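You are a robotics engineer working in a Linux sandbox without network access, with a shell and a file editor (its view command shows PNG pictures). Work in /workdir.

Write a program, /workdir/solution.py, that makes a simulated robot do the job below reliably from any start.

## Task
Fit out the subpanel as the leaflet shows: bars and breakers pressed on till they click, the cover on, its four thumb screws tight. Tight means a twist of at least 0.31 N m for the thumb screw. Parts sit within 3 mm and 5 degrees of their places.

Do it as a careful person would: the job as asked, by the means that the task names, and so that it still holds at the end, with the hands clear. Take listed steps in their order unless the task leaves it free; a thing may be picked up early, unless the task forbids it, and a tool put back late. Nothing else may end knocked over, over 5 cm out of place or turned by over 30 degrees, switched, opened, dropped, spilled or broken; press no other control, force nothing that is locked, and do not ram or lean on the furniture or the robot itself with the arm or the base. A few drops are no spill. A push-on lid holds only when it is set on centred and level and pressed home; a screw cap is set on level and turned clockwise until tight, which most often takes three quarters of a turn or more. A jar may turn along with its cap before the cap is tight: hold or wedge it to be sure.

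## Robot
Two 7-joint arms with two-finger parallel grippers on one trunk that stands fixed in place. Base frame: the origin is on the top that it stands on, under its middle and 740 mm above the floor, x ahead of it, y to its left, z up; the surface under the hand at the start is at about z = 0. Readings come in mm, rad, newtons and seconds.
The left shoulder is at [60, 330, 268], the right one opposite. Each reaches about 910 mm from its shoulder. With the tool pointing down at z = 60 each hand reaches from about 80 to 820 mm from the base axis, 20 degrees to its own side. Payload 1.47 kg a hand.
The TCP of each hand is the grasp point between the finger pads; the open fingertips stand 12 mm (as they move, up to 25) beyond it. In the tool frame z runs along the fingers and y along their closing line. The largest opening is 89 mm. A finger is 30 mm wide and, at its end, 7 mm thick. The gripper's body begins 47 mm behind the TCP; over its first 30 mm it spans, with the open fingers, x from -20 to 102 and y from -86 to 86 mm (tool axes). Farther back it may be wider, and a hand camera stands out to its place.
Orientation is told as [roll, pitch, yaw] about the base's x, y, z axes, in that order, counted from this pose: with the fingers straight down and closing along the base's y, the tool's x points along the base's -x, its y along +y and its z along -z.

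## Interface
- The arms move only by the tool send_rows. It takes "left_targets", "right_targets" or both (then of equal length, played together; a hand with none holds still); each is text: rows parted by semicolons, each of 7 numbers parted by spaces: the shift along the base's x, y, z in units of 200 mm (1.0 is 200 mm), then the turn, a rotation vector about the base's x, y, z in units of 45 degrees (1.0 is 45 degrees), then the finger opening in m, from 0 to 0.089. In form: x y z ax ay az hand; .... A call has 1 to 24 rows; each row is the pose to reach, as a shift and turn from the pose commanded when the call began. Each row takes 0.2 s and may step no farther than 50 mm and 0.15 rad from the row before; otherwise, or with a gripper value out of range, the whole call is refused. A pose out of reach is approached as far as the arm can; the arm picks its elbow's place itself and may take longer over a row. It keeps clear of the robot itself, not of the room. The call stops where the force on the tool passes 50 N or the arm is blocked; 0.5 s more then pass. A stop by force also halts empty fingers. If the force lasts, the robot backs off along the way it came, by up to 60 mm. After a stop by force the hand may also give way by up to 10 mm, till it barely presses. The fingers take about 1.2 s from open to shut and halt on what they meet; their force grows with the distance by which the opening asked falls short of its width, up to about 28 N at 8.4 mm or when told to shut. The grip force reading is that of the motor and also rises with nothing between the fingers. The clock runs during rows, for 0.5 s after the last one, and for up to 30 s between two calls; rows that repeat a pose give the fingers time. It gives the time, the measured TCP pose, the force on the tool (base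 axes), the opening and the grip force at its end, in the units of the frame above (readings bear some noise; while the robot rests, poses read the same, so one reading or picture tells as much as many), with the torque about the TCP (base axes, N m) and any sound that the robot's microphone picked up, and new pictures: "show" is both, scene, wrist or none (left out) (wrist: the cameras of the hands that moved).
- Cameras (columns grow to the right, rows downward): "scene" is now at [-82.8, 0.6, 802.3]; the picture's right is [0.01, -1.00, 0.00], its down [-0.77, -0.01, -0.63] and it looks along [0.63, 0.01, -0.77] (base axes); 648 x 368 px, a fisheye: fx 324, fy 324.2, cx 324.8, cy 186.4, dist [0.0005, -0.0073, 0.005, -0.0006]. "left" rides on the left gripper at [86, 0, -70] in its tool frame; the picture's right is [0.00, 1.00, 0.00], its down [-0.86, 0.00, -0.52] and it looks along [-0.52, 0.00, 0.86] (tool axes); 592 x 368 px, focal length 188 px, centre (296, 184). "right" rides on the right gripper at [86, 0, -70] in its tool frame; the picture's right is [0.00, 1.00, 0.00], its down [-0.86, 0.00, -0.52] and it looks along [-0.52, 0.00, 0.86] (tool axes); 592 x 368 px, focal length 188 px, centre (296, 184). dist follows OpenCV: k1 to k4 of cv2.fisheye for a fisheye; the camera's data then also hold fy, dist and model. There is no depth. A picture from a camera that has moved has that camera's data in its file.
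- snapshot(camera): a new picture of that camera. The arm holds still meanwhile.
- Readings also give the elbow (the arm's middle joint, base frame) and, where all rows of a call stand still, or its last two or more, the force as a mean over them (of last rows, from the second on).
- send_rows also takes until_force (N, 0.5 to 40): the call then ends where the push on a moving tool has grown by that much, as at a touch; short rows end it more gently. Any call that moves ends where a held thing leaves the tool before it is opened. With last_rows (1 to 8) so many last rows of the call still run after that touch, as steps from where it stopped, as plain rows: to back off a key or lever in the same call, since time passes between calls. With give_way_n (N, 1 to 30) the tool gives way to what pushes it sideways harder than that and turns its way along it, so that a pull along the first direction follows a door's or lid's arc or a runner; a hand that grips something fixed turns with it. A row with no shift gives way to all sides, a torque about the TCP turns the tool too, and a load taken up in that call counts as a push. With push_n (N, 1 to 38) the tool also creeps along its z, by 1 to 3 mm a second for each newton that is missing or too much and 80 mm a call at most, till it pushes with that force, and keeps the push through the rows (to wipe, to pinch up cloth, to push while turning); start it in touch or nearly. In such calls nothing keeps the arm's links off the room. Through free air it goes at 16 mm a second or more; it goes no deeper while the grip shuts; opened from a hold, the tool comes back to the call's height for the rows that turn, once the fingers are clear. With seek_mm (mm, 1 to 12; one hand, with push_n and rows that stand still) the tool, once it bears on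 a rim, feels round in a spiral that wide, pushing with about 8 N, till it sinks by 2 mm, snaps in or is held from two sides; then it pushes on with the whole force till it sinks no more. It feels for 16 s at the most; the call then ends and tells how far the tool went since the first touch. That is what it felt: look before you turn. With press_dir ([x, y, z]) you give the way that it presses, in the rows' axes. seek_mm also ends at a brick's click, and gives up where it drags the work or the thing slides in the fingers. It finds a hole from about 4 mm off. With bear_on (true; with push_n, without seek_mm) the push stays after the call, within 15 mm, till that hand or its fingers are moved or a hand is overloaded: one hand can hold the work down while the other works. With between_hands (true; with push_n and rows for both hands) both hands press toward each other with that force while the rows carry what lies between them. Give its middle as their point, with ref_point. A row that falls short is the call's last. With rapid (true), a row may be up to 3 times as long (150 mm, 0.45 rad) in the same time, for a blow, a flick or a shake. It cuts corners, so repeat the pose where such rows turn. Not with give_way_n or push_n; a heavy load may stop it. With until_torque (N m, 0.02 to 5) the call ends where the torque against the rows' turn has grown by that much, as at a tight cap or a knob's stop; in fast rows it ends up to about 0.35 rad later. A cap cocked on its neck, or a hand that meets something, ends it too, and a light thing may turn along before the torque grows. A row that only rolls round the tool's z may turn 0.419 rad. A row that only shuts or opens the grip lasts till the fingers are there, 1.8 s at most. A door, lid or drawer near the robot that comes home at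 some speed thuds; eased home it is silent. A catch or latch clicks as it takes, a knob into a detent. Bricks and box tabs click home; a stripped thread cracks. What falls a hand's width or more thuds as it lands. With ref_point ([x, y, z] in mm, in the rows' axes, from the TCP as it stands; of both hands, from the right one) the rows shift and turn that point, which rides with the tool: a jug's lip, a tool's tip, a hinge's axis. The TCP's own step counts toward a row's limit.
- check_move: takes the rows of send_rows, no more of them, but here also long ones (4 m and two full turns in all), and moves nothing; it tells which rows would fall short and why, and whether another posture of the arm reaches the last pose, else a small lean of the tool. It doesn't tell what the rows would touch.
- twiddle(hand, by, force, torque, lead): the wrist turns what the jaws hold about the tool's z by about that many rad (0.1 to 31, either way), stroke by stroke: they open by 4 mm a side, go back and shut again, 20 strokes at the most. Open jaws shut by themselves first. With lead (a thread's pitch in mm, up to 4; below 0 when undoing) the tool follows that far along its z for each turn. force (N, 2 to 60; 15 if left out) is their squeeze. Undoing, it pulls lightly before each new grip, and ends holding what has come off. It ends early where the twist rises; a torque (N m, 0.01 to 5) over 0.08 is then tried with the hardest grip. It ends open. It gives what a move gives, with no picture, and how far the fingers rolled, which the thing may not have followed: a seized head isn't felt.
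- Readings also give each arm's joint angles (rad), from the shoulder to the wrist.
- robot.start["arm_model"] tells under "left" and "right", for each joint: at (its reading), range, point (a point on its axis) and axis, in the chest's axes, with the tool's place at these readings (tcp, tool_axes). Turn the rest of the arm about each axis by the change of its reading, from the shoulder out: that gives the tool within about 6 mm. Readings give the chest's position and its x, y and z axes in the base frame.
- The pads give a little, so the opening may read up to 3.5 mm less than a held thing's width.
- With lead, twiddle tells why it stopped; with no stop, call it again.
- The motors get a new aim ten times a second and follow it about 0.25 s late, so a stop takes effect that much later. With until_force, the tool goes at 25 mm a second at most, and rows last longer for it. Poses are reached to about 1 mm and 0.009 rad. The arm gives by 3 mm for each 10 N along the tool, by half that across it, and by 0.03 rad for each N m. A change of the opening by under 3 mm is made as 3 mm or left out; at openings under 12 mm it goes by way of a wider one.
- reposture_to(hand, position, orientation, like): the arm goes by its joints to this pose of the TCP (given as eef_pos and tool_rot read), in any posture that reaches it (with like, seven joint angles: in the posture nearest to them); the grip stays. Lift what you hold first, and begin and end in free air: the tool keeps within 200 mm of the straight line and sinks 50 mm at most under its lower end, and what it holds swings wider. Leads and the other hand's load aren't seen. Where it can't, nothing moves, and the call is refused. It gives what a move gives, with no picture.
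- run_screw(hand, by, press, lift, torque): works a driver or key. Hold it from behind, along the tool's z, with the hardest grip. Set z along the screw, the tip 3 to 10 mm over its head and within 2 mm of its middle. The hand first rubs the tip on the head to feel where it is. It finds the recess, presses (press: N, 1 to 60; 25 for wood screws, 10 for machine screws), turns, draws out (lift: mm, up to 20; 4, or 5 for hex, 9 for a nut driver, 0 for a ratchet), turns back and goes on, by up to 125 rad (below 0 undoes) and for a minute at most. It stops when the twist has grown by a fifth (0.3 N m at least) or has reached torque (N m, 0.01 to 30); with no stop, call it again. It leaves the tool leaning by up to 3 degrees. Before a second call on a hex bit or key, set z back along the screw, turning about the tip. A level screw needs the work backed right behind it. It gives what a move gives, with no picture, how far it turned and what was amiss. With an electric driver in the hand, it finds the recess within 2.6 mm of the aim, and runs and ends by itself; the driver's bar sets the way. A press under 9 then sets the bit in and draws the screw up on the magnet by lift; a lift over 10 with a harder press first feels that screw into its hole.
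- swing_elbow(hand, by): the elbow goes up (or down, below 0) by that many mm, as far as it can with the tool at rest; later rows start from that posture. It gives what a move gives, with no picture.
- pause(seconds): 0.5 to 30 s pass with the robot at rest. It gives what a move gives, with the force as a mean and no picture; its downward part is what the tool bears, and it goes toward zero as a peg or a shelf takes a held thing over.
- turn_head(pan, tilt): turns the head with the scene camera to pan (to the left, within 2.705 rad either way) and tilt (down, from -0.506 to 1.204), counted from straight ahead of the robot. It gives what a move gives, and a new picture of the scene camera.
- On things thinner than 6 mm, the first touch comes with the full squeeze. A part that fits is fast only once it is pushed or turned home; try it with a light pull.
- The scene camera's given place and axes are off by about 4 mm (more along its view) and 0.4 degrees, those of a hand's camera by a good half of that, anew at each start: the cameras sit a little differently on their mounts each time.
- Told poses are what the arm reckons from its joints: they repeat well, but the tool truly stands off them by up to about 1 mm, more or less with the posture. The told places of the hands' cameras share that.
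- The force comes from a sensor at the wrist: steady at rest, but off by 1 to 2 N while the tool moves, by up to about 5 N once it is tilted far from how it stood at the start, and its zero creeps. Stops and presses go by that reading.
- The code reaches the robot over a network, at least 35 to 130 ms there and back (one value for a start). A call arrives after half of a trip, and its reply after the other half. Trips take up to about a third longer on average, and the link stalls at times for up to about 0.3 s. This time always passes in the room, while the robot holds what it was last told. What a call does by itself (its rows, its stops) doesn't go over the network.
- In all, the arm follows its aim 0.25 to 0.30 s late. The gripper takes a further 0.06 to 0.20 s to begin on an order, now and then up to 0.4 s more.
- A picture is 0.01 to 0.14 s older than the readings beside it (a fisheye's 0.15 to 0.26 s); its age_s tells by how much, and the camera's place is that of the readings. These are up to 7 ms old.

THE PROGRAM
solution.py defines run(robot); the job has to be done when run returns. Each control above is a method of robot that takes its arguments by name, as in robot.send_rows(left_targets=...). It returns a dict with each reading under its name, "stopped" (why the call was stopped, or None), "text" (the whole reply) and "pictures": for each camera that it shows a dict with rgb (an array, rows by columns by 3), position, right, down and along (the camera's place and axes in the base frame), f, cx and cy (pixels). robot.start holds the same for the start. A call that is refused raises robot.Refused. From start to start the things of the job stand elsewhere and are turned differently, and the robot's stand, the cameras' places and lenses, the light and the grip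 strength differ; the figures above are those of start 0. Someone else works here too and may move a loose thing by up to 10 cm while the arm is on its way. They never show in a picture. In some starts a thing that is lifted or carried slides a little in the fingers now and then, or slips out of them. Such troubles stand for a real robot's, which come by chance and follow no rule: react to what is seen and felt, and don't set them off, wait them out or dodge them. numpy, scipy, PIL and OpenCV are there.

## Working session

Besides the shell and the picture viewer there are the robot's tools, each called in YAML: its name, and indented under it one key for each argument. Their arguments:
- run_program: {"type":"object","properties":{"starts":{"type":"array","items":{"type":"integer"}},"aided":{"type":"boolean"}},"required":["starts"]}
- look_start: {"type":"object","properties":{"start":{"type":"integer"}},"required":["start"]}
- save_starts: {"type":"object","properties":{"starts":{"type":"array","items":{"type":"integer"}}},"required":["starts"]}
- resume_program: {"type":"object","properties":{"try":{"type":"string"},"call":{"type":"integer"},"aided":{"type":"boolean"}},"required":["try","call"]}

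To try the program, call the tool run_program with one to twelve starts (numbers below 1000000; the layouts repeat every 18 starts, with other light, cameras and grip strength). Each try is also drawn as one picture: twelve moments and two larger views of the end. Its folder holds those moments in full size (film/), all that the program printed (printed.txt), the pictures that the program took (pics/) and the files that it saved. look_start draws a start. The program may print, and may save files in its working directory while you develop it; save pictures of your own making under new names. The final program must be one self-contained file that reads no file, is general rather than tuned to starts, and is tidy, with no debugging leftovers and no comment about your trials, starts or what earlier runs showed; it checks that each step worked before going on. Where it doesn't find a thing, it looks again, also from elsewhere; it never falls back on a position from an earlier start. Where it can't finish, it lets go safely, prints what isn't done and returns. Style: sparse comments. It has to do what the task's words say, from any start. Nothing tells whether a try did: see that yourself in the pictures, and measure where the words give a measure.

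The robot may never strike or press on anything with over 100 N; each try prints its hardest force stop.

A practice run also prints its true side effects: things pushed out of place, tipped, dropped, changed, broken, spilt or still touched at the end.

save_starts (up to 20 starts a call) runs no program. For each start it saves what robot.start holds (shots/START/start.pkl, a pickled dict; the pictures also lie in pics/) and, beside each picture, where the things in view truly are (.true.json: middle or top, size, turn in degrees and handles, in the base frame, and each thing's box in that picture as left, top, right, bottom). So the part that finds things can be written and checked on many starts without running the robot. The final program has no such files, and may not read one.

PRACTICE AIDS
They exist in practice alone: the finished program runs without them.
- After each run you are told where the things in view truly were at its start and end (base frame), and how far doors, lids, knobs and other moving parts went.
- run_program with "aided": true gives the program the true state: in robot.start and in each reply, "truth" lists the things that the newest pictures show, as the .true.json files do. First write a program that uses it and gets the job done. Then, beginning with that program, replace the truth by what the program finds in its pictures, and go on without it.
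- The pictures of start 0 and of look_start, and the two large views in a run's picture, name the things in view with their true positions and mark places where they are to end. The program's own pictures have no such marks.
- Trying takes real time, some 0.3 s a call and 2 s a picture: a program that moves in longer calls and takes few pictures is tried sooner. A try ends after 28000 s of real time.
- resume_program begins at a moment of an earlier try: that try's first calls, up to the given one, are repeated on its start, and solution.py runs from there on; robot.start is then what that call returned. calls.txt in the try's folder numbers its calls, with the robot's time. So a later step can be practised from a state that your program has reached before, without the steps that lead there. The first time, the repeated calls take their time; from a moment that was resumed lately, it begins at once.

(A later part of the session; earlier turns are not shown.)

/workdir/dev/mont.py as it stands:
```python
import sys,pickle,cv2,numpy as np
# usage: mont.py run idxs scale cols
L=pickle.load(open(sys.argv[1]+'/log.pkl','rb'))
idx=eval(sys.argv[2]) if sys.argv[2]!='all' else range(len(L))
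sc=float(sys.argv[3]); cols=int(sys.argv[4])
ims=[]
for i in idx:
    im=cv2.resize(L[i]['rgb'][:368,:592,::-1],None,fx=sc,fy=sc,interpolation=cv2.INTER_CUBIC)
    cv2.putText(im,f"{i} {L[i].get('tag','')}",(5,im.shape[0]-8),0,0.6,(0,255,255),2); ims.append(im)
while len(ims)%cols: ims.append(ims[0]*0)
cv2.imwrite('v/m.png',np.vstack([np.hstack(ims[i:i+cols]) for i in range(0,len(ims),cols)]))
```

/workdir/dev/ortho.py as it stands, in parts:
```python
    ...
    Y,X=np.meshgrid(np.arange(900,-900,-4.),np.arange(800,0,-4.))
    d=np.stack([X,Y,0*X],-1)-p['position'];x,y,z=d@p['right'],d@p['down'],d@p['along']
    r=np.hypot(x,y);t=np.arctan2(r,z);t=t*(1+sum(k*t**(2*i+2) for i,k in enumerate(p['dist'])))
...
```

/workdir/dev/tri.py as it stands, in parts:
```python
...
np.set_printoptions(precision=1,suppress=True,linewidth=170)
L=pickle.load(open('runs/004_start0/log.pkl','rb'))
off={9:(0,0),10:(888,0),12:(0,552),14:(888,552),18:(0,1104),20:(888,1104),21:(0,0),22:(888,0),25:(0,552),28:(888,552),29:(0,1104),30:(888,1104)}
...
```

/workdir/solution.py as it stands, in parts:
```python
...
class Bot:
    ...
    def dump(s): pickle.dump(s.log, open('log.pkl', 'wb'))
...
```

run_program:
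  starts: [0]
  aided: true

```text
start 0: the program ran to its end; ended at 202 s after 159 calls; force stops 0; side effects: none; picture: runs/005_start0/film.png
truly, at the start (base frame, mm): dead front cover middle [501.0, -486.0, 38.0], turned -6.0 degrees; double breaker middle [401.0, 296.0, 51.0], turned 90.0 degrees; plug-on breaker middle [517.0, 101.0, 51.0], turned 90.0 degrees; plug-on breaker middle [516.0, 317.0, 51.0], turned 90.0 degrees; plug-on breaker middle [402.0, 100.0, 51.0], turned 90.0 degrees; plug-on breaker middle [516.0, 155.0, 51.0], turned 90.0 degrees; plug-on breaker middle [401.0, 163.0, 51.0], turned 90.0 degrees; plug-on breaker middle [516.0, 263.0, 51.0], turned 90.0 degrees; plug-on breaker middle [516.0, 209.0, 51.0], turned 90.0 degrees; plug-on breaker middle [401.0, 226.0, 51.0], turned 90.0 degrees; neutral bar middle [678.0, 320.0, 23.0], turned 43.0 degrees; ground bar middle [653.0, 145.0, 24.0], turned 90.0 degrees; thumb screw middle [602.0, 119.0, 21.0], turned 90.0 degrees; thumb screw middle [668.0, 63.0, 14.0], turned -50.0 degrees; thumb screw middle [601.0, 239.0, 21.0], turned 90.0 degrees; thumb screw middle [687.0, 238.0, 9.0], turned 52.0 degrees
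truly, at the end (base frame, mm): dead front cover middle [501.0, -486.0, 38.0], turned -6.0 degrees; double breaker middle [401.0, 297.0, 51.0], turned 90.0 degrees; plug-on breaker middle [516.0, 101.0, 51.0], turned 90.0 degrees; plug-on breaker middle [516.0, 317.0, 51.0], turned 90.0 degrees; plug-on breaker middle [401.0, 100.0, 51.0], turned 90.0 degrees; plug-on breaker middle [516.0, 155.0, 51.0], turned 90.0 degrees; plug-on breaker middle [401.0, 164.0, 51.0], turned 90.0 degrees; plug-on breaker middle [516.0, 263.0, 51.0], turned 90.0 degrees; plug-on breaker middle [516.0, 209.0, 51.0], turned 90.0 degrees; plug-on breaker middle [401.0, 227.0, 51.0], turned 90.0 degrees; neutral bar middle [691.0, 315.0, 17.0], turned 59.0 degrees; ground bar middle [653.0, 144.0, 24.0], turned 90.0 degrees; thumb screw middle [598.0, 101.0, 30.0], turned 177.0 degrees; thumb screw middle [668.0, 63.0, 14.0], turned -50.0 degrees; thumb screw middle [601.0, 239.0, 21.0], turned 90.0 degrees; thumb screw middle [687.0, 238.0, 9.0], turned 52.0 degrees
9.0 left [450.0, 449.8, 25.2] [-0.003, -0.002, 1.573] F [-0.1, 0.9, 0.7] T [-0.11, -0.01, -0.01] op 12.1 0.1 stop stopped in row 10 (left hand): the force on the tool changed by as much as was asked; the commanded pose now lies on the row's line, as far along as the tool got {}
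    t 80.1 left [449.9, 449.7, 25.2] [-0.003, -0.002, 1.573] F [0.0, 0.4, 0.4] T [-0.07, -0.03, 0.0] op 12.1 0.2 stop None {}
STOP stopped in row 10 (left hand): the force on the tool changed by as much as was asked; the commanded pose now lies on the row's line, as far along as the tool got
touch 0 t 85.6 left [450.0, 450.0, 24.4] [-0.003, -0.002, 1.573] F [-0.2, 0.6, 0.4] T [-0.06, -0.01, 0.0] op 0.0 22.9 stop stopped in row 10 (left hand): the force on the tool changed by as much as was asked; the commanded pose now lies on the row's line, as far along as the tool got {}
    t 86.7 left [449.9, 450.0, 24.4] [-0.003, -0.003, 1.573] F [-0.2, 0.3, 0.3] T [-0.05, -0.05, -0.01] op 0.0 22.5 stop None {}
[-1.9095836e-14 -7.0000000e+01  8.6000000e+01] [ 1.15463195e-16  8.60000000e-01 -5.20000000e-01]
 t 112.0 right [479.6, -175.0, 150.4] [-1.501, 1.567, -3.075] F [-3.0, 3.2, -7.2] T [1.07, 0.0, -0.46] op 88.7 0.1 stop None {}
br t 118.6 left [402.2, 99.8, 81.6] [0.0, 0.0, 1.571] F [0.6, 1.1, 2.8] T [-0.08, 0.07, -0.02] op 44.0 27.3 stop None {}
br lifted t 120.1 left [401.0, 100.8, 198.6] [0.002, 0.0, 1.571] F [0.2, 0.4, -1.6] T [-0.06, 0.03, -0.01] op 44.0 27.1 stop None {}
STOP stopped in row 6 (left hand): the force on the tool changed by as much as was asked; the commanded pose now lies on the row's line, as far along as the tool got
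bar t 147.9 left [654.4, 145.6, 43.0] [-0.002, 0.002, 1.566] F [-3.5, 1.1, 11.1] T [-0.05, 0.15, -0.02] op 12.1 27.7 stop None {}
bar lifted t 149.5 left [651.8, 144.8, 193.0] [0.001, 0.0, 1.566] F [-0.3, 0.4, -0.7] T [-0.06, -0.03, -0.01] op 12.1 27.7 stop None {}
STOP stopped in row 6 (left hand): the force on the tool changed by as much as was asked; the commanded pose now lies on the row's line, as far along as the tool got
screw t 178.8 left [602.1, 117.8, 43.1] [-0.002, 0.002, 1.569] F [-3.4, 1.0, 11.0] T [0.02, 0.13, 0.03] op 24.8 28.1 stop None {}
screw lifted t 180.4 left [599.7, 119.9, 195.0] [0.001, 0.0, 1.569] F [-0.2, 0.4, -0.5] T [-0.05, -0.03, -0.01] op 24.8 28.0 stop None {}
STOP stopped in row 3 (left hand): the force on the tool changed by as much as was asked; the commanded pose now lies on the row's line, as far along as the tool got
```

```bash
cd /workdir; cat runs/005_start0/printed.txt | cut -c1-200; python3 dev/mont.py runs/005_start0 'range(18,45)' 0.62 5
```

```text
STOP stopped in row 16 (left hand): the force on the tool changed by as much as was asked; the commanded pose now lies on the row's line, as far along as the tool got
touch 89 t 51.6 left [450.4, 450.0, 12.3] [-0.002, -0.003, 1.573] F [-0.2, 0.3, 0.6] T [-0.01, -0.02, -0.01] op 88.7 0.0 stop stopped in row 16 (left hand): the force on the tool changed by as much as
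    t 52.7 left [450.3, 449.9, 12.3] [-0.002, -0.003, 1.573] F [0.1, 0.3, 0.3] T [-0.04, -0.01, 0.0] op 88.7 0.0 stop None {}
STOP stopped in row 12 (left hand): the force on the tool changed by as much as was asked; the commanded pose now lies on the row's line, as far along as the tool got
touch 60 t 59.1 left [450.5, 450.2, 21.2] [-0.002, -0.003, 1.573] F [-0.1, 0.6, 0.8] T [-0.09, 0.01, -0.01] op 60.1 0.1 stop stopped in row 12 (left hand): the force on the tool changed by as much as 
    t 60.2 left [450.5, 450.2, 21.2] [-0.002, -0.003, 1.574] F [0.1, 0.2, 0.5] T [-0.07, -0.02, 0.0] op 60.1 0.0 stop None {}
STOP stopped in row 11 (left hand): the force on the tool changed by as much as was asked; the commanded pose now lies on the row's line, as far along as the tool got
touch 44 t 65.9 left [450.2, 450.0, 23.8] [-0.002, -0.005, 1.573] F [0.1, 0.8, 0.9] T [-0.12, 0.04, 0.0] op 44.0 0.1 stop stopped in row 11 (left hand): the force on the tool changed by as much as was
    t 67.0 left [450.1, 450.0, 23.9] [-0.002, -0.005, 1.573] F [0.3, 0.9, 0.6] T [-0.16, 0.02, 0.01] op 44.0 0.1 stop None {}
STOP stopped in row 10 (left hand): the force on the tool changed by as much as was asked; the commanded pose now lies on the row's line, as far along as the tool got
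touch 25 t 72.5 left [450.2, 450.1, 25.3] [-0.002, -0.005, 1.573] F [-0.5, 0.2, 0.2] T [-0.03, -0.04, 0.0] op 25.1 0.2 stop stopped in row 10 (left hand): the force on the tool changed by as much as w
    t 73.6 left [450.1, 450.1, 25.3] [-0.004, -0.005, 1.573] F [-0.1, 0.1, 0.0] T [-0.04, -0.01, 0.0] op 24.8 0.0 stop None {}
STOP stopped in row 10 (left hand): the force on the tool changed by as much as was asked; the commanded pose now lies on the row's line, as far along as the tool got
touch 12 t 79.0 left [450.0, 449.8, 25.2] [-0.003, -0.002, 1.573] F [-0.1, 0.9, 0.7] T [-0.11, -0.01, -0.01] op 12.1 0.1 stop stopped in row 10 (left hand): the force on the tool changed by as much as
    t 80.1 left [449.9, 449.7, 25.2] [-0.003, -0.002, 1.573] F [0.0, 0.4, 0.4] T [-0.07, -0.03, 0.0] op 12.1 0.2 stop None {}
STOP stopped in row 10 (left hand): the force on the tool changed by as much as was asked; the commanded pose now lies on the row's line, as far along as the tool got
touch 0 t 85.6 left [450.0, 450.0, 24.4] [-0.003, -0.002, 1.573] F [-0.2, 0.6, 0.4] T [-0.06, -0.01, 0.0] op 0.0 22.9 stop stopped in row 10 (left hand): the force on the tool changed by as much as wa
    t 86.7 left [449.9, 450.0, 24.4] [-0.003, -0.003, 1.573] F [-0.2, 0.3, 0.3] T [-0.05, -0.05, -0.01] op 0.0 22.5 stop None {}
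[-1.9095836e-14 -7.0000000e+01  8.6000000e+01] [ 1.15463195e-16  8.60000000e-01 -5.20000000e-01]
 t 112.0 right [479.6, -175.0, 150.4] [-1.501, 1.567, -3.075] F [-3.0, 3.2, -7.2] T [1.07, 0.0, -0.46] op 88.7 0.1 stop None {}
br t 118.6 left [402.2, 99.8, 81.6] [0.0, 0.0, 1.571] F [0.6, 1.1, 2.8] T [-0.08, 0.07, -0.02] op 44.0 27.3 stop None {}
br lifted t 120.1 left [401.0, 100.8, 198.6] [0.002, 0.0, 1.571] F [0.2, 0.4, -1.6] T [-0.06, 0.03, -0.01] op 44.0 27.1 stop None {}
STOP stopped in row 6 (left hand): the force on the tool changed by as much as was asked; the commanded pose now lies on the row's line, as far along as the tool got
bar t 147.9 left [654.4, 145.6, 43.0] [-0.002, 0.002, 1.566] F [-3.5, 1.1, 11.1] T [-0.05, 0.15, -0.02] op 12.1 27.7 stop None {}
bar lifted t 149.5 left [651.8, 144.8, 193.0] [0.001, 0.0, 1.566] F [-0.3, 0.4, -0.7] T [-0.06, -0.03, -0.01] op 12.1 27.7 stop None {}
STOP stopped in row 6 (left hand): the force on the tool changed by as much as was asked; the commanded pose now lies on the row's line, as far along as the tool got
screw t 178.8 left [602.1, 117.8, 43.1] [-0.002, 0.002, 1.569] F [-3.4, 1.0, 11.0] T [0.02, 0.13, 0.03] op 24.8 28.1 stop None {}
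screw lifted t 180.4 left [599.7, 119.9, 195.0] [0.001, 0.0, 1.569] F [-0.2, 0.4, -0.5] T [-0.05, -0.03, -0.01] op 24.8 28.0 stop None {}
STOP stopped in row 3 (left hand): the force on the tool changed by as much as was asked; the commanded pose now lies on the row's line, as far along as the tool got
```

View /workdir/v/m.png

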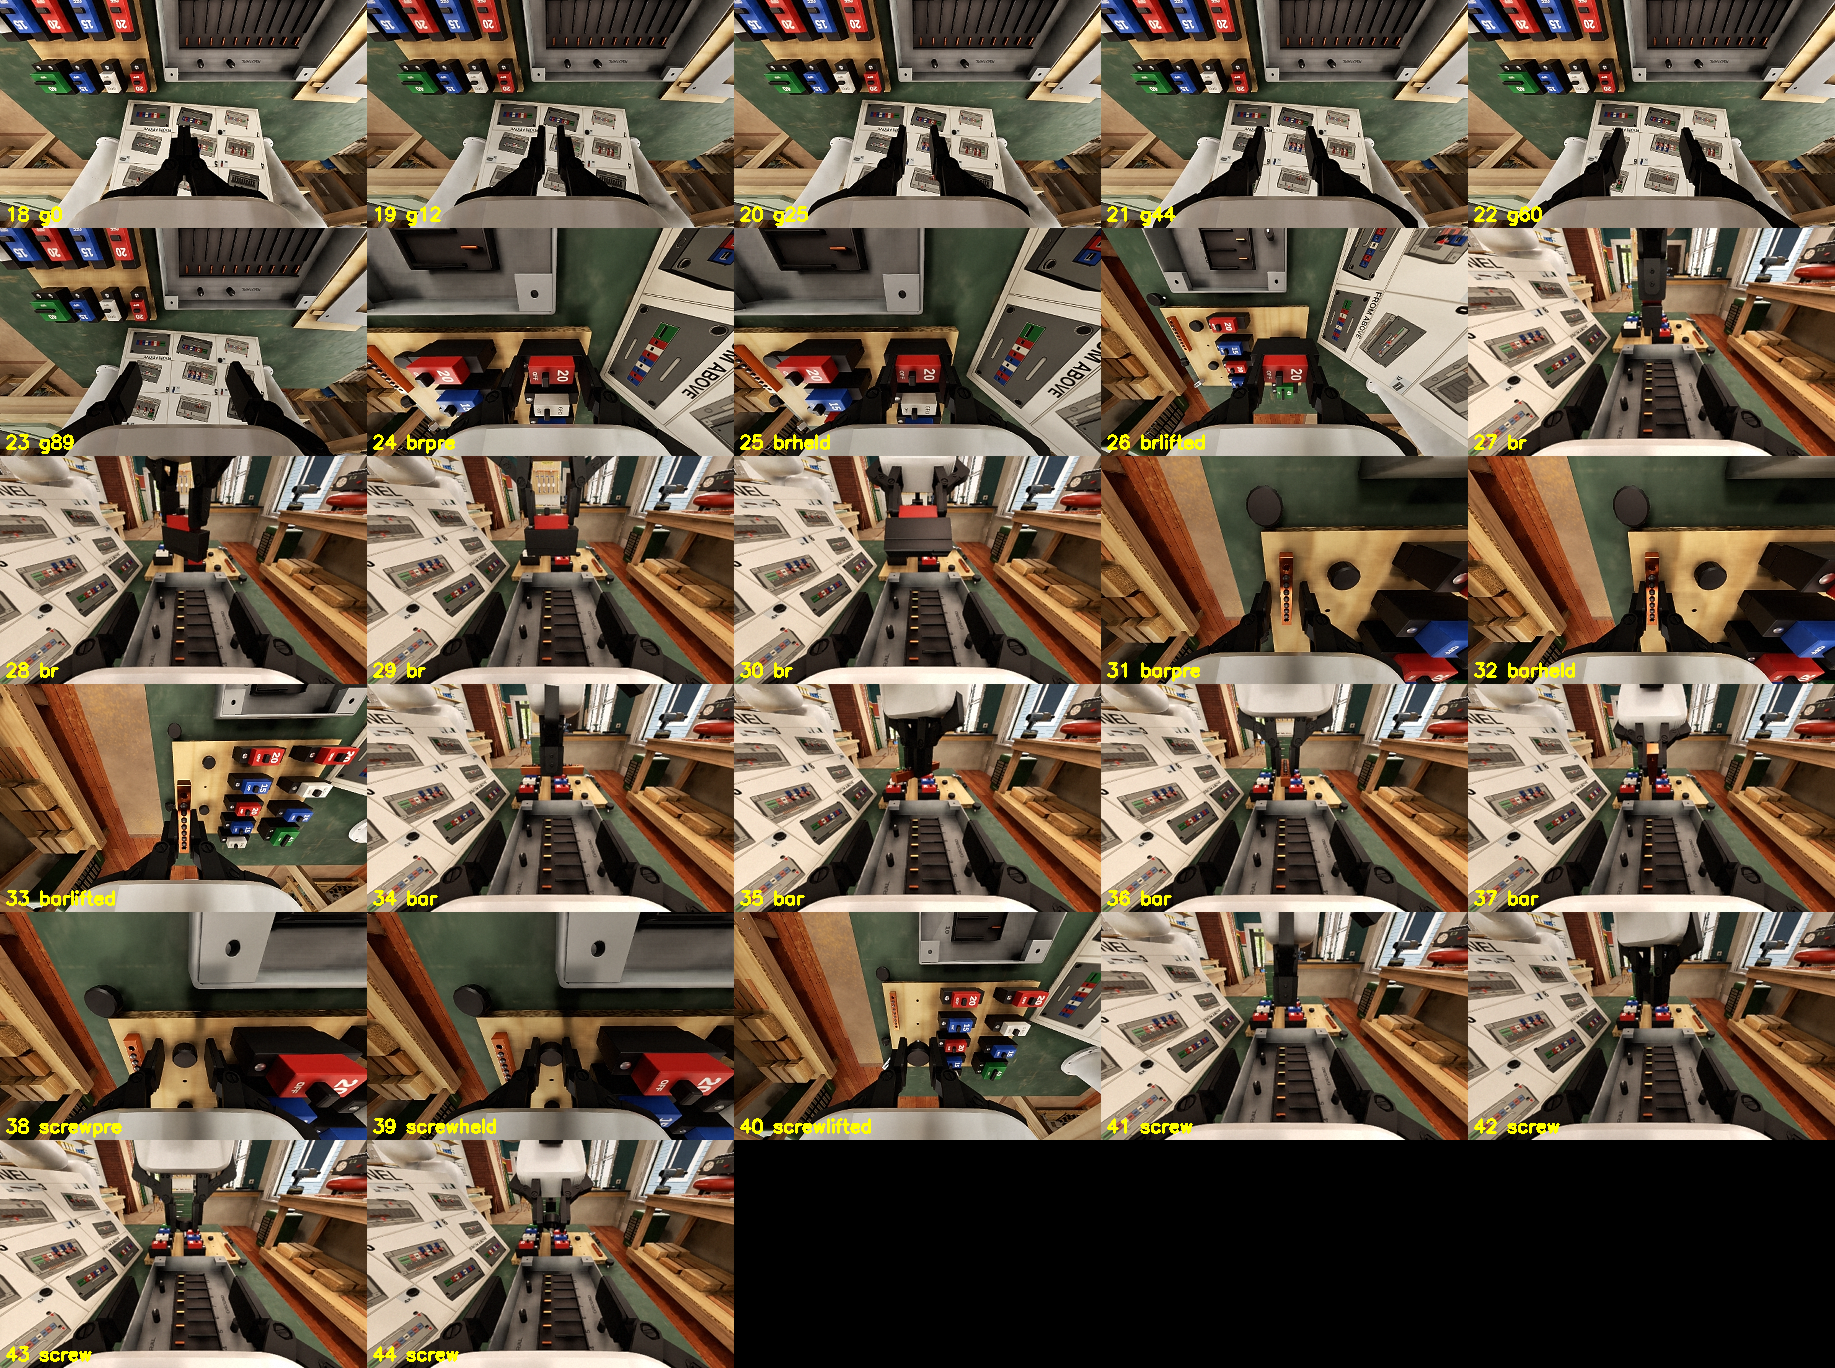

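```bash
cd /workdir; cat > dev/crop.py <<'E'
import sys,pickle,cv2,numpy as np
# crop.py run "[(i,x,y),..]" w h scale cols gamma
L=pickle.load(open(sys.argv[1]+'/log.pkl','rb'));w,h,sc,cols=int(sys.argv[3]),int(sys.argv[4]),float(sys.argv[5]),int(sys.argv[6]);ga=float(sys.argv[7])
ims=[]
for i,x,y in eval(sys.argv[2]):
    im=cv2.resize(L[i]['rgb'][y:y+h,x:x+w,::-1],None,fx=sc,fy=sc,interpolation=cv2.INTER_CUBIC);im=(255*(im/255.)**ga).astype(np.uint8)
    cv2.putText(im,f"{i} {L[i].get('tag','')}",(5,im.shape[0]-8),0,0.5,(0,255,255),1);ims.append(im)
while len(ims)%cols: ims.append(ims[0]*0)
cv2.imwrite('v/m.png',np.vstack([np.hstack(ims[i:i+cols]) for i in range(0,len(ims),cols)]))
E
python3 dev/crop.py runs/005_start0 '[(27,226,45),(28,226,45),(29,226,45),(30,226,45),(26,226,165),(33,226,140),(40,226,180),(34,226,45),(37,226,45),(41,226,45),(43,226,45),(44,226,45)]' 140 135 3.2 4 0.55
```

```text
(no output)
```

View /workdir/v/m.png

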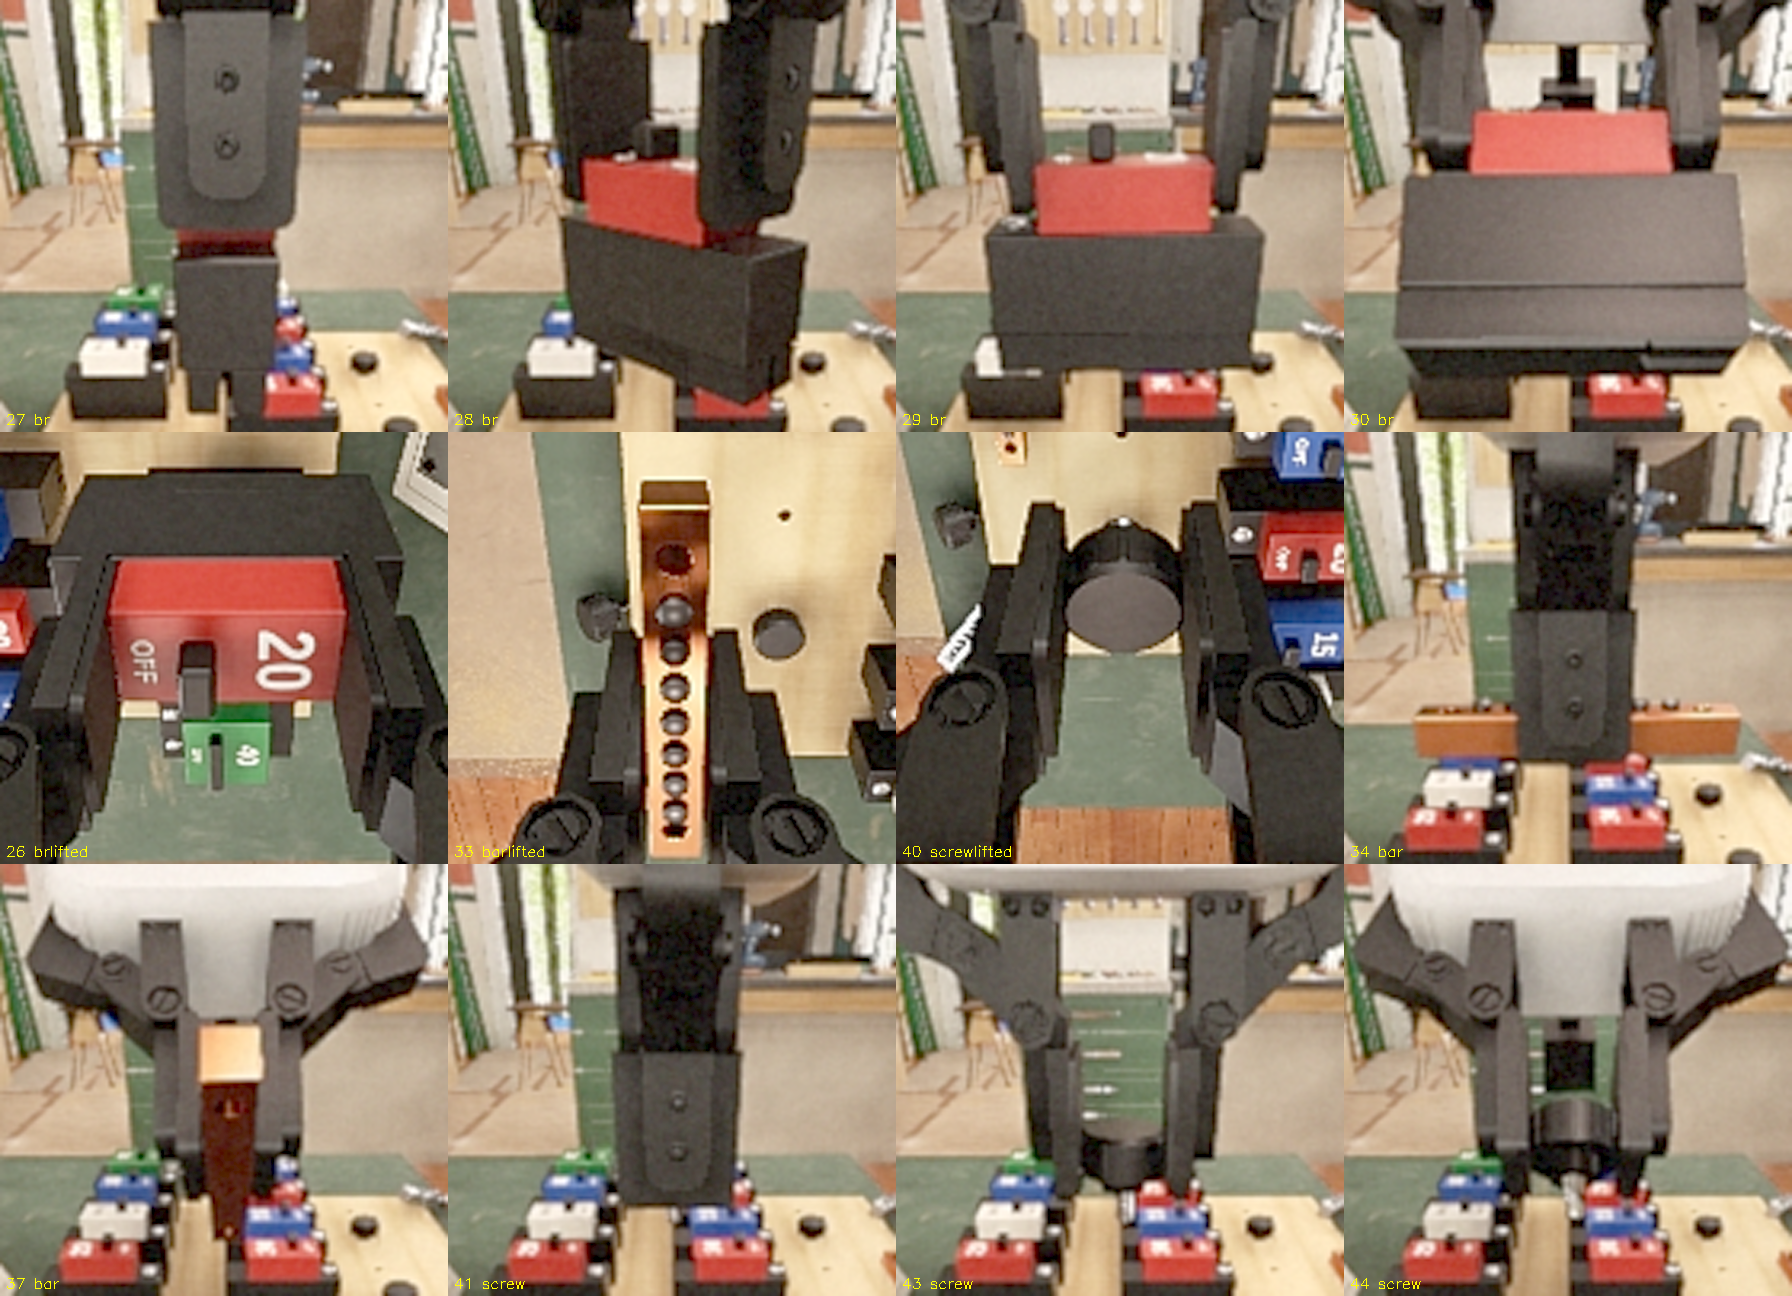

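```bash
cd /workdir; mkdir -p src
cat > src/a_geom.py <<'E'
"""Fits out the subpanel: bars, breakers, cover and thumb screws, in the leaflet's order."""
import itertools

import cv2
import numpy as np
from scipy.spatial.transform import Rotation

X, Y, Z = np.eye(3)
DEG = np.pi / 180


# ---------------------------------------------------------------- frames (4x4, mm)

def frame(at=(0, 0, 0), turn=None):
    T = np.eye(4)
    T[:3, 3] = at
    if turn is not None:
        T[:3, :3] = Rotation.from_rotvec(np.array(turn, float)).as_matrix()
    return T


def shift(x=0.0, y=0.0, z=0.0):
    return frame((x, y, z))


def spin(axis, degrees):
    return frame(turn=np.asarray(axis, float) * degrees * DEG)


def inv(T):
    out = np.eye(4)
    out[:3, :3] = T[:3, :3].T
    out[:3, 3] = -T[:3, :3].T @ T[:3, 3]
    return out


def apply(T, points):
    return np.asarray(points, float) @ T[:3, :3].T + T[:3, 3]


def unit(v):
    v = np.asarray(v, float)
    return v / np.maximum(np.linalg.norm(v, axis=-1, keepdims=True), 1e-9)


def norm(v):
    return float(np.linalg.norm(v))


def rotvec(T):
    return Rotation.from_matrix(T[:3, :3]).as_rotvec()


def heading(v):
    return np.arctan2(v[1], v[0]) / DEG


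def angle(u, v):
    return np.arccos(np.clip(unit(u) @ unit(v), -1, 1)) / DEG


def wrap(degrees, period=360):
    return (degrees + period / 2) % period - period / 2


def about(T, point, turn):
    """T turned by the frame `turn` about a point of the room."""
    return frame(point) @ turn @ frame(-np.asarray(point, float)) @ T


def axes(at, y, z):
    T = frame(at)
    z = unit(z)
    y = unit(y - z * (y @ z))
    T[:3, :3] = np.column_stack([np.cross(y, z), y, z])
    return T


def pointing_down(at, yaw=0.0):
    return frame(at) @ spin(Z, yaw) @ spin(Y, 180)


def tip_reach(opening):
    """How far the fingertips stand beyond the TCP."""
    return float(np.interp(opening, [0, 12, 25, 44, 60, 75, 89], [24.4, 25.2, 25.3, 23.9, 21.2, 17.3, 12.3]))


def corners(low, high):
    return np.array(list(itertools.product(*zip(low, high))), float)

E
cat > src/b_shape.py <<'E'

# ---------------------------------------------------------------- shapes

class Shape:
    """Convex solids and drawn lines, with points along their edges."""

    def __init__(self, step=3.0):
        self.step = step
        self.solids = []
        self.hulls = []
        self.tones = []
        self.rows = np.zeros((0, 17))

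    def line(self, a, b, one=Z, other=Z, sharp=True, dark=(0, 0, 0), weight=1.0):
        """An edge between two faces; `dark` points to its darker side, where that is known."""
        a, b = np.array(a, float), np.array(b, float)
        n = max(1, int(norm(b - a) / self.step + 0.37))
        points = a + (np.arange(n)[:, None] + 0.5) / n * (b - a)
        rest = np.concatenate([unit(b - a), one, other, dark, [sharp, weight]])
        self.rows = np.vstack([self.rows, np.hstack([points, np.tile(rest, (n, 1))])])

    def hole(self, x, y, z, radius, sides=12, weight=1.0, normal=Z):
        ring = np.column_stack([circle(x, y, radius / np.cos(np.pi / sides), sides), np.full(sides, z)])
        for a, b in zip(ring, np.roll(ring, -1, 0)):
            self.line(a, b, normal, normal, dark=unit([x, y, z] - (a + b) / 2), weight=weight)

    def prism(self, outline, z0, z1, tone="grey", smooth=False, place=np.eye(4), edges="top side foot", weight=1.0):
        outline = np.array(outline, float)
        low = apply(place, np.column_stack([outline, np.full(len(outline), z0)]))
        high = apply(place, np.column_stack([outline, np.full(len(outline), z1)]))
        up = place[:3, 2]
        sides = unit(np.cross(np.roll(low, -1, 0) - low, up))
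        normals = np.vstack([sides, up, -up])
        self.solids.append((normals, (normals * np.vstack([low, high[:1], low[:1]])).sum(1)))
        self.hulls.append(np.vstack([low, high]))
        self.tones.append(tone)
        for i, side in enumerate(sides):
            j = (i + 1) % len(sides)
            if "top" in edges:
                self.line(high[i], high[j], side, up, weight=weight)
            if "foot" in edges:
                self.line(low[i], low[j], side, -up, weight=weight)
            if "side" in edges:
                self.line(low[j], high[j], side, sides[j], sharp=not smooth, weight=weight)

    def block(self, low, high, tone="grey", **more):
        (x0, y0, z0), (x1, y1, z1) = low, high
        self.prism([(x0, y0), (x1, y0), (x1, y1), (x0, y1)], z0, z1, tone, **more)

    def rod(self, x, y, radius, z0, z1, tone="grey", sides=16, **more):
        self.prism(circle(x, y, radius * (1 + (np.pi / sides) ** 2 / 3), sides), z0, z1, tone, smooth=True, **more)

    def hides(self, eye, points, margin=0.0):
        """Which points lie behind or inside a solid, seen from `eye`; all in the shape's frame."""
        rays = eye - points
        hidden = np.zeros(len(points), bool)
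        for normals, offsets in self.solids:
            gap = offsets + margin - points @ normals.T
            rate = rays @ normals.T
            with np.errstate(divide="ignore", invalid="ignore"):
                t = gap / rate
            enter = np.where(rate < 0, t, 0).max(1).clip(0)
            leave = np.where(rate > 0, t, 1).min(1).clip(None, 1)
            hidden |= enter < leave
        return hidden

    def seen(self, eye):
        """The edge points that show from `eye`."""
        rays = unit(eye - self.rows[:, :3])
        one, other = (rays * self.rows[:, 6:9]).sum(1), (rays * self.rows[:, 9:12]).sum(1)
        shown = (one * other < 0) | ((one > 0.05) & (other > 0.05) & (self.rows[:, 15] > 0))
        index = np.flatnonzero(shown)
        return index[~self.hides(eye, self.rows[index, :3] + 0.3 * rays[index], -0.15)]

    @property
    def points(self):
        return np.vstack(self.hulls)


def circle(x, y, radius, sides):
    a = np.arange(sides) * 2 * np.pi / sides
    return np.column_stack([x + radius * np.cos(a), y + radius * np.sin(a)])

E
cat > src/d_view.py <<'E'

# ---------------------------------------------------------------- pictures

LENS_DOUBT = np.array([3, 3, 5, 0.008, 0.008, 0.008, 0.012, 0.02, 1.5, 1.5])


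class View:
    """A hand camera's picture. `lens` holds that camera's errors: place, axes, focal length, bulge, centre."""

    def __init__(self, picture, tool, opening, lens):
        self.rgb = np.ascontiguousarray(picture["rgb"])
        self.img = cv2.GaussianBlur(self.rgb.astype(np.float32), (0, 0), 0.6)
        self.told = axes(picture["position"], np.array(picture["down"], float), picture["along"])
        self.f = picture["f"]
        self.centre = np.array([picture["cx"], picture["cy"]]) - 0.5
        self.size = self.rgb.shape[:2]
        self.tool, self.opening, self.lens = tool, opening, lens
        self.free = self.beside_gripper()

    def camera(self, lens=None):
        lens = self.lens if lens is None else lens
        return self.told @ frame(lens[:3], lens[3:6])

    @property
    def eye(self):
        return self.camera()[:3, 3]

    def project(self, points, lens=None):
        lens = self.lens if lens is None else lens
        q = apply(inv(self.camera(lens)), points)
        flat = q[..., :2] / np.maximum(q[..., 2:], 5.0)
        bulge = 1 + lens[6] + lens[7] * np.minimum((flat ** 2).sum(-1, keepdims=True), 4)
        return self.centre + lens[8:10] + self.f * flat * bulge

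    def rays(self, pixels):
        seen = (np.asarray(pixels, float) - self.centre - self.lens[8:10]) / self.f
        flat = seen
        for _ in range(4):
            flat = seen / (1 + self.lens[6] + self.lens[7] * (flat ** 2).sum(-1, keepdims=True))
        return unit(np.concatenate([flat, np.ones_like(flat[..., :1])], -1) @ self.camera()[:3, :3].T)

    def on_level(self, pixels, z):
        rays = self.rays(pixels)
        return self.eye + rays * ((z - self.eye[2]) / np.minimum(rays[..., 2:], -0.05))

    def beside_gripper(self):
        free = np.ones(self.size, np.uint8)
        tip, half = tip_reach(self.opening), self.opening / 2
        pad = corners((-16, half - 1, tip - 60), (16, half + 6, tip + 1))
        back = corners((-12, half, tip - 60), (12, half + 13, tip - 4))
        link = np.vstack([corners((-16, half, tip - 62), (16, half + 21, tip - 42)),
                          corners((-16, 10, -60), (16, 72 + half / 3, -46))])
        for part, side in itertools.product((pad, back, link), (1, -1)):
            outline = self.project(apply(self.tool, part * [1, side, 1]))
            cv2.fillConvexPoly(free, cv2.convexHull(np.round(outline).astype(np.int32)), 0)
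        free[305:] = 0
        free[:2] = free[:, :2] = free[:, -2:] = 0
        return free

    def at(self, image, pixels):
        p = np.asarray(pixels, np.float32)
        flat = p.reshape(-1, 2)
        rows = -(-len(flat) // 1000)
        grid = np.resize(flat, (max(rows, 1), 1000, 2)) if len(flat) else np.zeros((1, 1, 2), np.float32)
        values = cv2.remap(image, grid, None, cv2.INTER_LINEAR, borderMode=cv2.BORDER_CONSTANT)
        return values.reshape((-1,) + image.shape[2:])[:len(flat)].reshape(p.shape[:-1] + image.shape[2:])

    def shows(self, points):
        return self.at(self.free, self.project(points)) > 0

    def edges(self, shape, T, reach, others=()):
        """Pairs the shape's edge points with the picture's edges: indices, pixels, normals, strengths."""
        index = shape.seen(apply(inv(T), self.eye))
        points = apply(T, shape.rows[index, :3])
        keep = self.shows(points)
        for other, place in others:
            back = inv(place)
            keep[keep] = ~other.hides(apply(back, self.eye), apply(back, points[keep]), -0.5)
        index, points = index[keep], points[keep]
        rows = shape.rows[index]
        pixels = self.project(points)
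        along = unit(self.project(points + 0.1 * rows[:, 3:6] @ T[:3, :3].T) - pixels)
        normal = along[:, ::-1] * [1, -1]
        steps = np.arange(-np.ceil(reach) - 1, np.ceil(reach) + 1.1, 0.5)
        line = pixels[:, None] + steps[:, None] * normal[:, None]
        profile = sum(self.at(self.img, line + k * along[:, None]) for k in (-1, 0, 1)) / 3
        change = (profile[:, 2:] - profile[:, :-2]) / np.sqrt(0.5 + (profile[:, 2:] + profile[:, :-2]).mean(2, keepdims=True) / 400)
        strength = np.sqrt((change ** 2).mean(2))
        darker = ((self.project(points + 0.1 * rows[:, 12:15] @ T[:3, :3].T) - pixels) * normal).sum(1)
        strength[change.sum(2) * darker[:, None] > 1e-6] *= 0.1
        a, b, c = strength[:, :-2], strength[:, 1:-1], strength[:, 2:]
        steps = steps[2:-2]
        merit = np.where((b >= a) & (b > c), b, 0) * np.exp(-0.5 * (steps / (0.7 * reach)) ** 2)
        k, n = merit.argmax(1), np.arange(len(index))
        a, b, c = a[n, k], b[n, k], c[n, k]
        offset = steps[k] + 0.25 * np.clip((a - c) / np.minimum(a - 2 * b + c, -1e-6), -1, 1)
        return index, pixels + offset[:, None] * normal, normal, np.where(merit[n, k] > 0, b, 0)


def free_pose(start, dofs):
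    """Poses near `start`: shifts x, y, z along the room's axes and turns a, b, c about them, u, v, w about its own."""
    def pose(values):
        v = dict.fromkeys("xyzabcuvw", 0.0) | dict(zip(dofs, values))
        T = about(start, start[:3, 3], frame(turn=np.array([v["a"], v["b"], v["c"]]) / 40))
        return shift(v["x"], v["y"], v["z"]) @ T @ frame(turn=np.array([v["u"], v["v"], v["w"]]) / 40)
    return pose


def fit(shape, start, views, dofs="xyzabc", reaches=(5, 3, 2, 1.5, 1.5), others=(), lens=None, hold=0.05):
    """Moves a shape till its edges lie on the pictures' edges; gives the pose and the share of edges that match.

    With `lens`, the camera's errors are solved for as well, in place."""
    pose = free_pose(start, dofs)
    n = len(dofs)
    x = np.zeros(n) if lens is None else np.concatenate([np.zeros(n), lens / LENS_DOUBT])
    stiffness = np.concatenate([np.full(n, hold), np.full(len(x) - n, 3.0)])
    match = 0.0

    def misses(x, pairs):
        T = pose(x[:n])
        errors = None if lens is None else x[n:] * LENS_DOUBT
        return np.concatenate([((view.project(apply(T, shape.rows[index, :3]), errors) - pixels) * normal).sum(1)
                               for view, (index, pixels, normal, _) in zip(views, pairs)])

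    for reach in reaches:
        pairs = [view.edges(shape, pose(x[:n]), reach, others) for view in views]
        strength = np.concatenate([pair[3] for pair in pairs])
        if len(strength) < 8:
            return start, 0.0
        weight = np.concatenate([shape.rows[pair[0], 16] for pair in pairs])
        trust = weight * np.clip((strength - 2) / 12, 0, 1)
        r = misses(x, pairs)
        if len(x):
            J = np.column_stack([(misses(x + d, pairs) - r) / 0.01 for d in 0.01 * np.eye(len(x))])
            dx = np.zeros(len(x))
            for scale in (0.6, 0.4, 0.3):
                w = trust / (1 + ((r + J @ dx) / (scale * reach)) ** 2) ** 2
                dx = -np.linalg.solve(J.T @ (J * w[:, None]) + np.diag(stiffness), J.T @ (w * r) + stiffness * x)
            x, r = x + dx, r + J @ dx
        if lens is not None:
            lens[:] = x[n:] * LENS_DOUBT
        match = float((trust * np.exp(-0.5 * (r / 0.7) ** 2)).sum() / weight.sum())
    return pose(x[:n]), match

E
cat > dev/util.py <<'E'
import pickle,sys,glob,os
import numpy as np,cv2
np.set_printoptions(precision=2,suppress=True,linewidth=170)
def load_src(g,*names):
    for f in sorted(glob.glob('/workdir/src/*.py')):
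        if not names or os.path.basename(f)[0] in names: exec(compile(open(f).read(),f,'exec'),g)
def draw(g,view,items,sc=3,crop=None,gamma=.7,pad=25):
    im=cv2.resize(view.rgb[...,::-1],None,fx=sc,fy=sc,interpolation=cv2.INTER_CUBIC);im=(255*(im/255.)**gamma).astype(np.uint8)
    allp=[]
    for k,(sh,T) in enumerate(items):
        idx=sh.seen(g['apply'](g['inv'](T),view.eye));P=g['apply'](T,sh.rows[idx,:3]);uv=view.project(P);ok=view.shows(P)
        for p,o in zip(uv,ok):
            if o: cv2.circle(im,tuple(int(v) for v in ((p+.5)*sc-.5)*8),int(7 if sc<4 else 11),[(0,255,255),(255,0,255),(255,255,0),(0,255,0)][k%4],-1,cv2.LINE_AA,3)
        allp.append(uv)
    if crop:
        c=view.project(items[0][1][:3,3]) if len(crop)==2 else crop[2:]
        w,h=crop[:2];x=int(np.clip(c[0]-w/2,0,592-w));y=int(np.clip(c[1]-h/2,0,368-h))
        im=im[int(y*sc):int(y*sc)+int(h*sc),int(x*sc):int(x*sc)+int(w*sc)]
    return im
def sheet(ims,cols,name='/workdir/v/m.png'):
    ims=list(ims)
    while len(ims)%cols: ims.append(ims[0]*0)
    cv2.imwrite(name,np.vstack([np.hstack(ims[i:i+cols]) for i in range(0,len(ims),cols)]))
E
cat > dev/meas.py <<'E'
from util import *
load_src(globals(),'a','b','d')
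def mk(L,i,lens):
    p=L[i];t,R=p['tcp'][p['cam']];T=frame(t);T[:3,:3]=R
    op=float(p['tag'][1:]) if p['tag'][:1]=='g' else {'brlifted':44,'brheld':44,'barlifted':12,'barheld':12,'screwlifted':25,'screwheld':25,'brpre':60,'barpre':30,'screwpre':45}.get(p['tag'],89)
    return View(p,T,op,lens[p['cam']])
def dims(fn,D,items,its=(3,2,1.5,1.5,1.2),lenses=(),fixed=()):
    """items: list of [T, views, dofs]; solves dims, poses, lenses"""
    keys=[k for k in D if k not in fixed]
    for reach in its:
        sh=fn(**D);pairs=[[v.edges(sh,T,reach) for v in vs] for T,vs,_ in items]
        def res(x):
            d=dict(D);d.update({k:D[k]+x[i] for i,k in enumerate(keys)});s=fn(**d) if np.any(x[:len(keys)]) else sh
            if len(s.rows)!=len(sh.rows): s=sh
            o=len(keys);ll={}
            for l in lenses: ll[id(l)]=l+x[o:o+10]*LENS_DOUBT;o+=10
            r=[];Ts=[]
            for (T,vs,dofs),pp in zip(items,pairs):
                T=free_pose(T,dofs)(x[o:o+len(dofs)]);o+=len(dofs);Ts.append(T)
                for v,(idx,px,n,st) in zip(vs,pp): r.append(((v.project(apply(T,s.rows[idx,:3]),ll.get(id(v.lens)))-px)*n).sum(1))
            return np.concatenate(r),d,ll,Ts
        N=len(keys)+10*len(lenses)+sum(len(i[2]) for i in items)
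        r=res(np.zeros(N))[0];J=np.column_stack([(res(d)[0]-r)/.003 for d in .003*np.eye(N)])
        tr=np.clip((np.concatenate([p[3] for pp in pairs for p in pp])-2)/12,0,1);dx=np.zeros(N)
        K=np.full(N,.3);x0=np.zeros(N);o=len(keys)
        for l in lenses: K[o:o+10]=3;x0[o:o+10]=l/LENS_DOUBT;o+=10
        for sc in(.6,.4,.3):
            w=tr/(1+((r+J@dx)/(sc*reach))**2)**2;dx=-np.linalg.solve(J.T@(J*w[:,None])+np.diag(K),J.T@(w*r)+K*x0)
        r,d,ll,Ts=res(dx);D.update(d)
        for l in lenses:l[:]=ll[id(l)]
        for it,T in zip(items,Ts):it[0]=T
    print({k:round(float(v),2) for k,v in D.items()},'med',np.median(abs(r[tr>.8])))
    for it in items: print(it[0][:3,3],rotvec(it[0])/DEG)
    for l in lenses: print(l[:3],l[3:6]/DEG,l[6:8]*100,l[8:])
E
cat > dev/m1.py <<'E'
from meas import *
L4=pickle.load(open('runs/004_start0/log.pkl','rb'));L5=pickle.load(open('runs/005_start0/log.pkl','rb'))
lens={'left':np.array([-0.08,-0.85,-5.47,-.0085,-.0055,.0024,.009,0,0,0]),'right':np.zeros(10)}
VL=[mk(L5,i,lens) for i in range(9,18)]+[mk(L4,i,lens) for i in (9,10,11,12,13,20,21,25,26,28)]
VR=[mk(L5,i,lens) for i in range(9)]
def box(hx=83,hy=148,top=55.4,hr=2.8,px=69.3,py=134,ox=100,oy=165,ix=97,iy=162,rim=55.4,gx=73,g1=9,g2=81,sr=7,sz=25,fl=3,bx0=-40,bx1=40,by=130,bz=12,wz=20,wt=2.5,pr=2.2,pz=35):
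    s=Shape(4)
    for a,b in itertools.product((1,-1),(1,-1)):
        s.hole(a*hx,b*hy,top,hr)
        lo,hi=np.sort([[a*px,b*py,fl],[a*ix,b*iy,top]],0);s.block(lo,hi,edges='')
        s.line((a*px,b*py,top),(a*px,b*iy,top));s.line((a*px,b*py,top),(a*ix,b*py,top))
    for a in(1,-1):
        s.block(*np.sort([[a*ix,-oy+3,0],[a*ox,oy-3,rim]],0),edges='top');s.block(*np.sort([[-ox+3,a*iy,0],[ox-3,a*oy,rim]],0),edges='top')
        for g in(g1,g2): s.rod(a*gx,-a*g,sr,fl,sz);s.rod(a*gx,-a*g,pr,sz,pz,edges='side',sides=8)
    s.block((bx0,-by,fl),(bx1,by,bz))
    s.block((bx0,-by,bz),(bx0+wt,by,wz),edges='top side');s.block((bx1-wt,-by,bz),(bx1,by,wz),edges='top side')
    return s
import inspect
D={k:v.default for k,v in inspect.signature(box).parameters.items()}
T=shift(497.4,-120,0)
fit(box(),T,VR,dofs='',reaches=(8,6,4,3,2),lens=lens['right'])
it=[[T,VL+VR,'xyc']]
dims(box,D,it,its=(4,3,3,2,2,1.5,1.5),lenses=list(lens.values()),fixed=['top'])
pickle.dump((lens,it[0][0]),open('dev/lens0.pkl','wb'))
ims=[draw(globals(),v,[(box(**D),it[0][0])],3,(300,190,x,y)) for v,x,y in((VL[12],330,150),(VL[14],296,110),(VL[16],170,110),(VR[3],296,150))]
sheet(ims,2)
E
cd /workdir; time PYTHONPATH=dev python3 dev/m1.py
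```

```text
Traceback (most recent call last):
  File "/workdir/dev/m1.py", line 1, in <module>
    from meas import *
  File "/workdir/dev/meas.py", line 1, in <module>
    from util import *
  File "/workdir/dev/util.py", line 2, in <module>
    import numpy as np,cv2
ModuleNotFoundError: No module named 'cv2'

real	0m0.452s
user	0m0.224s
sys	0m0.057s
```

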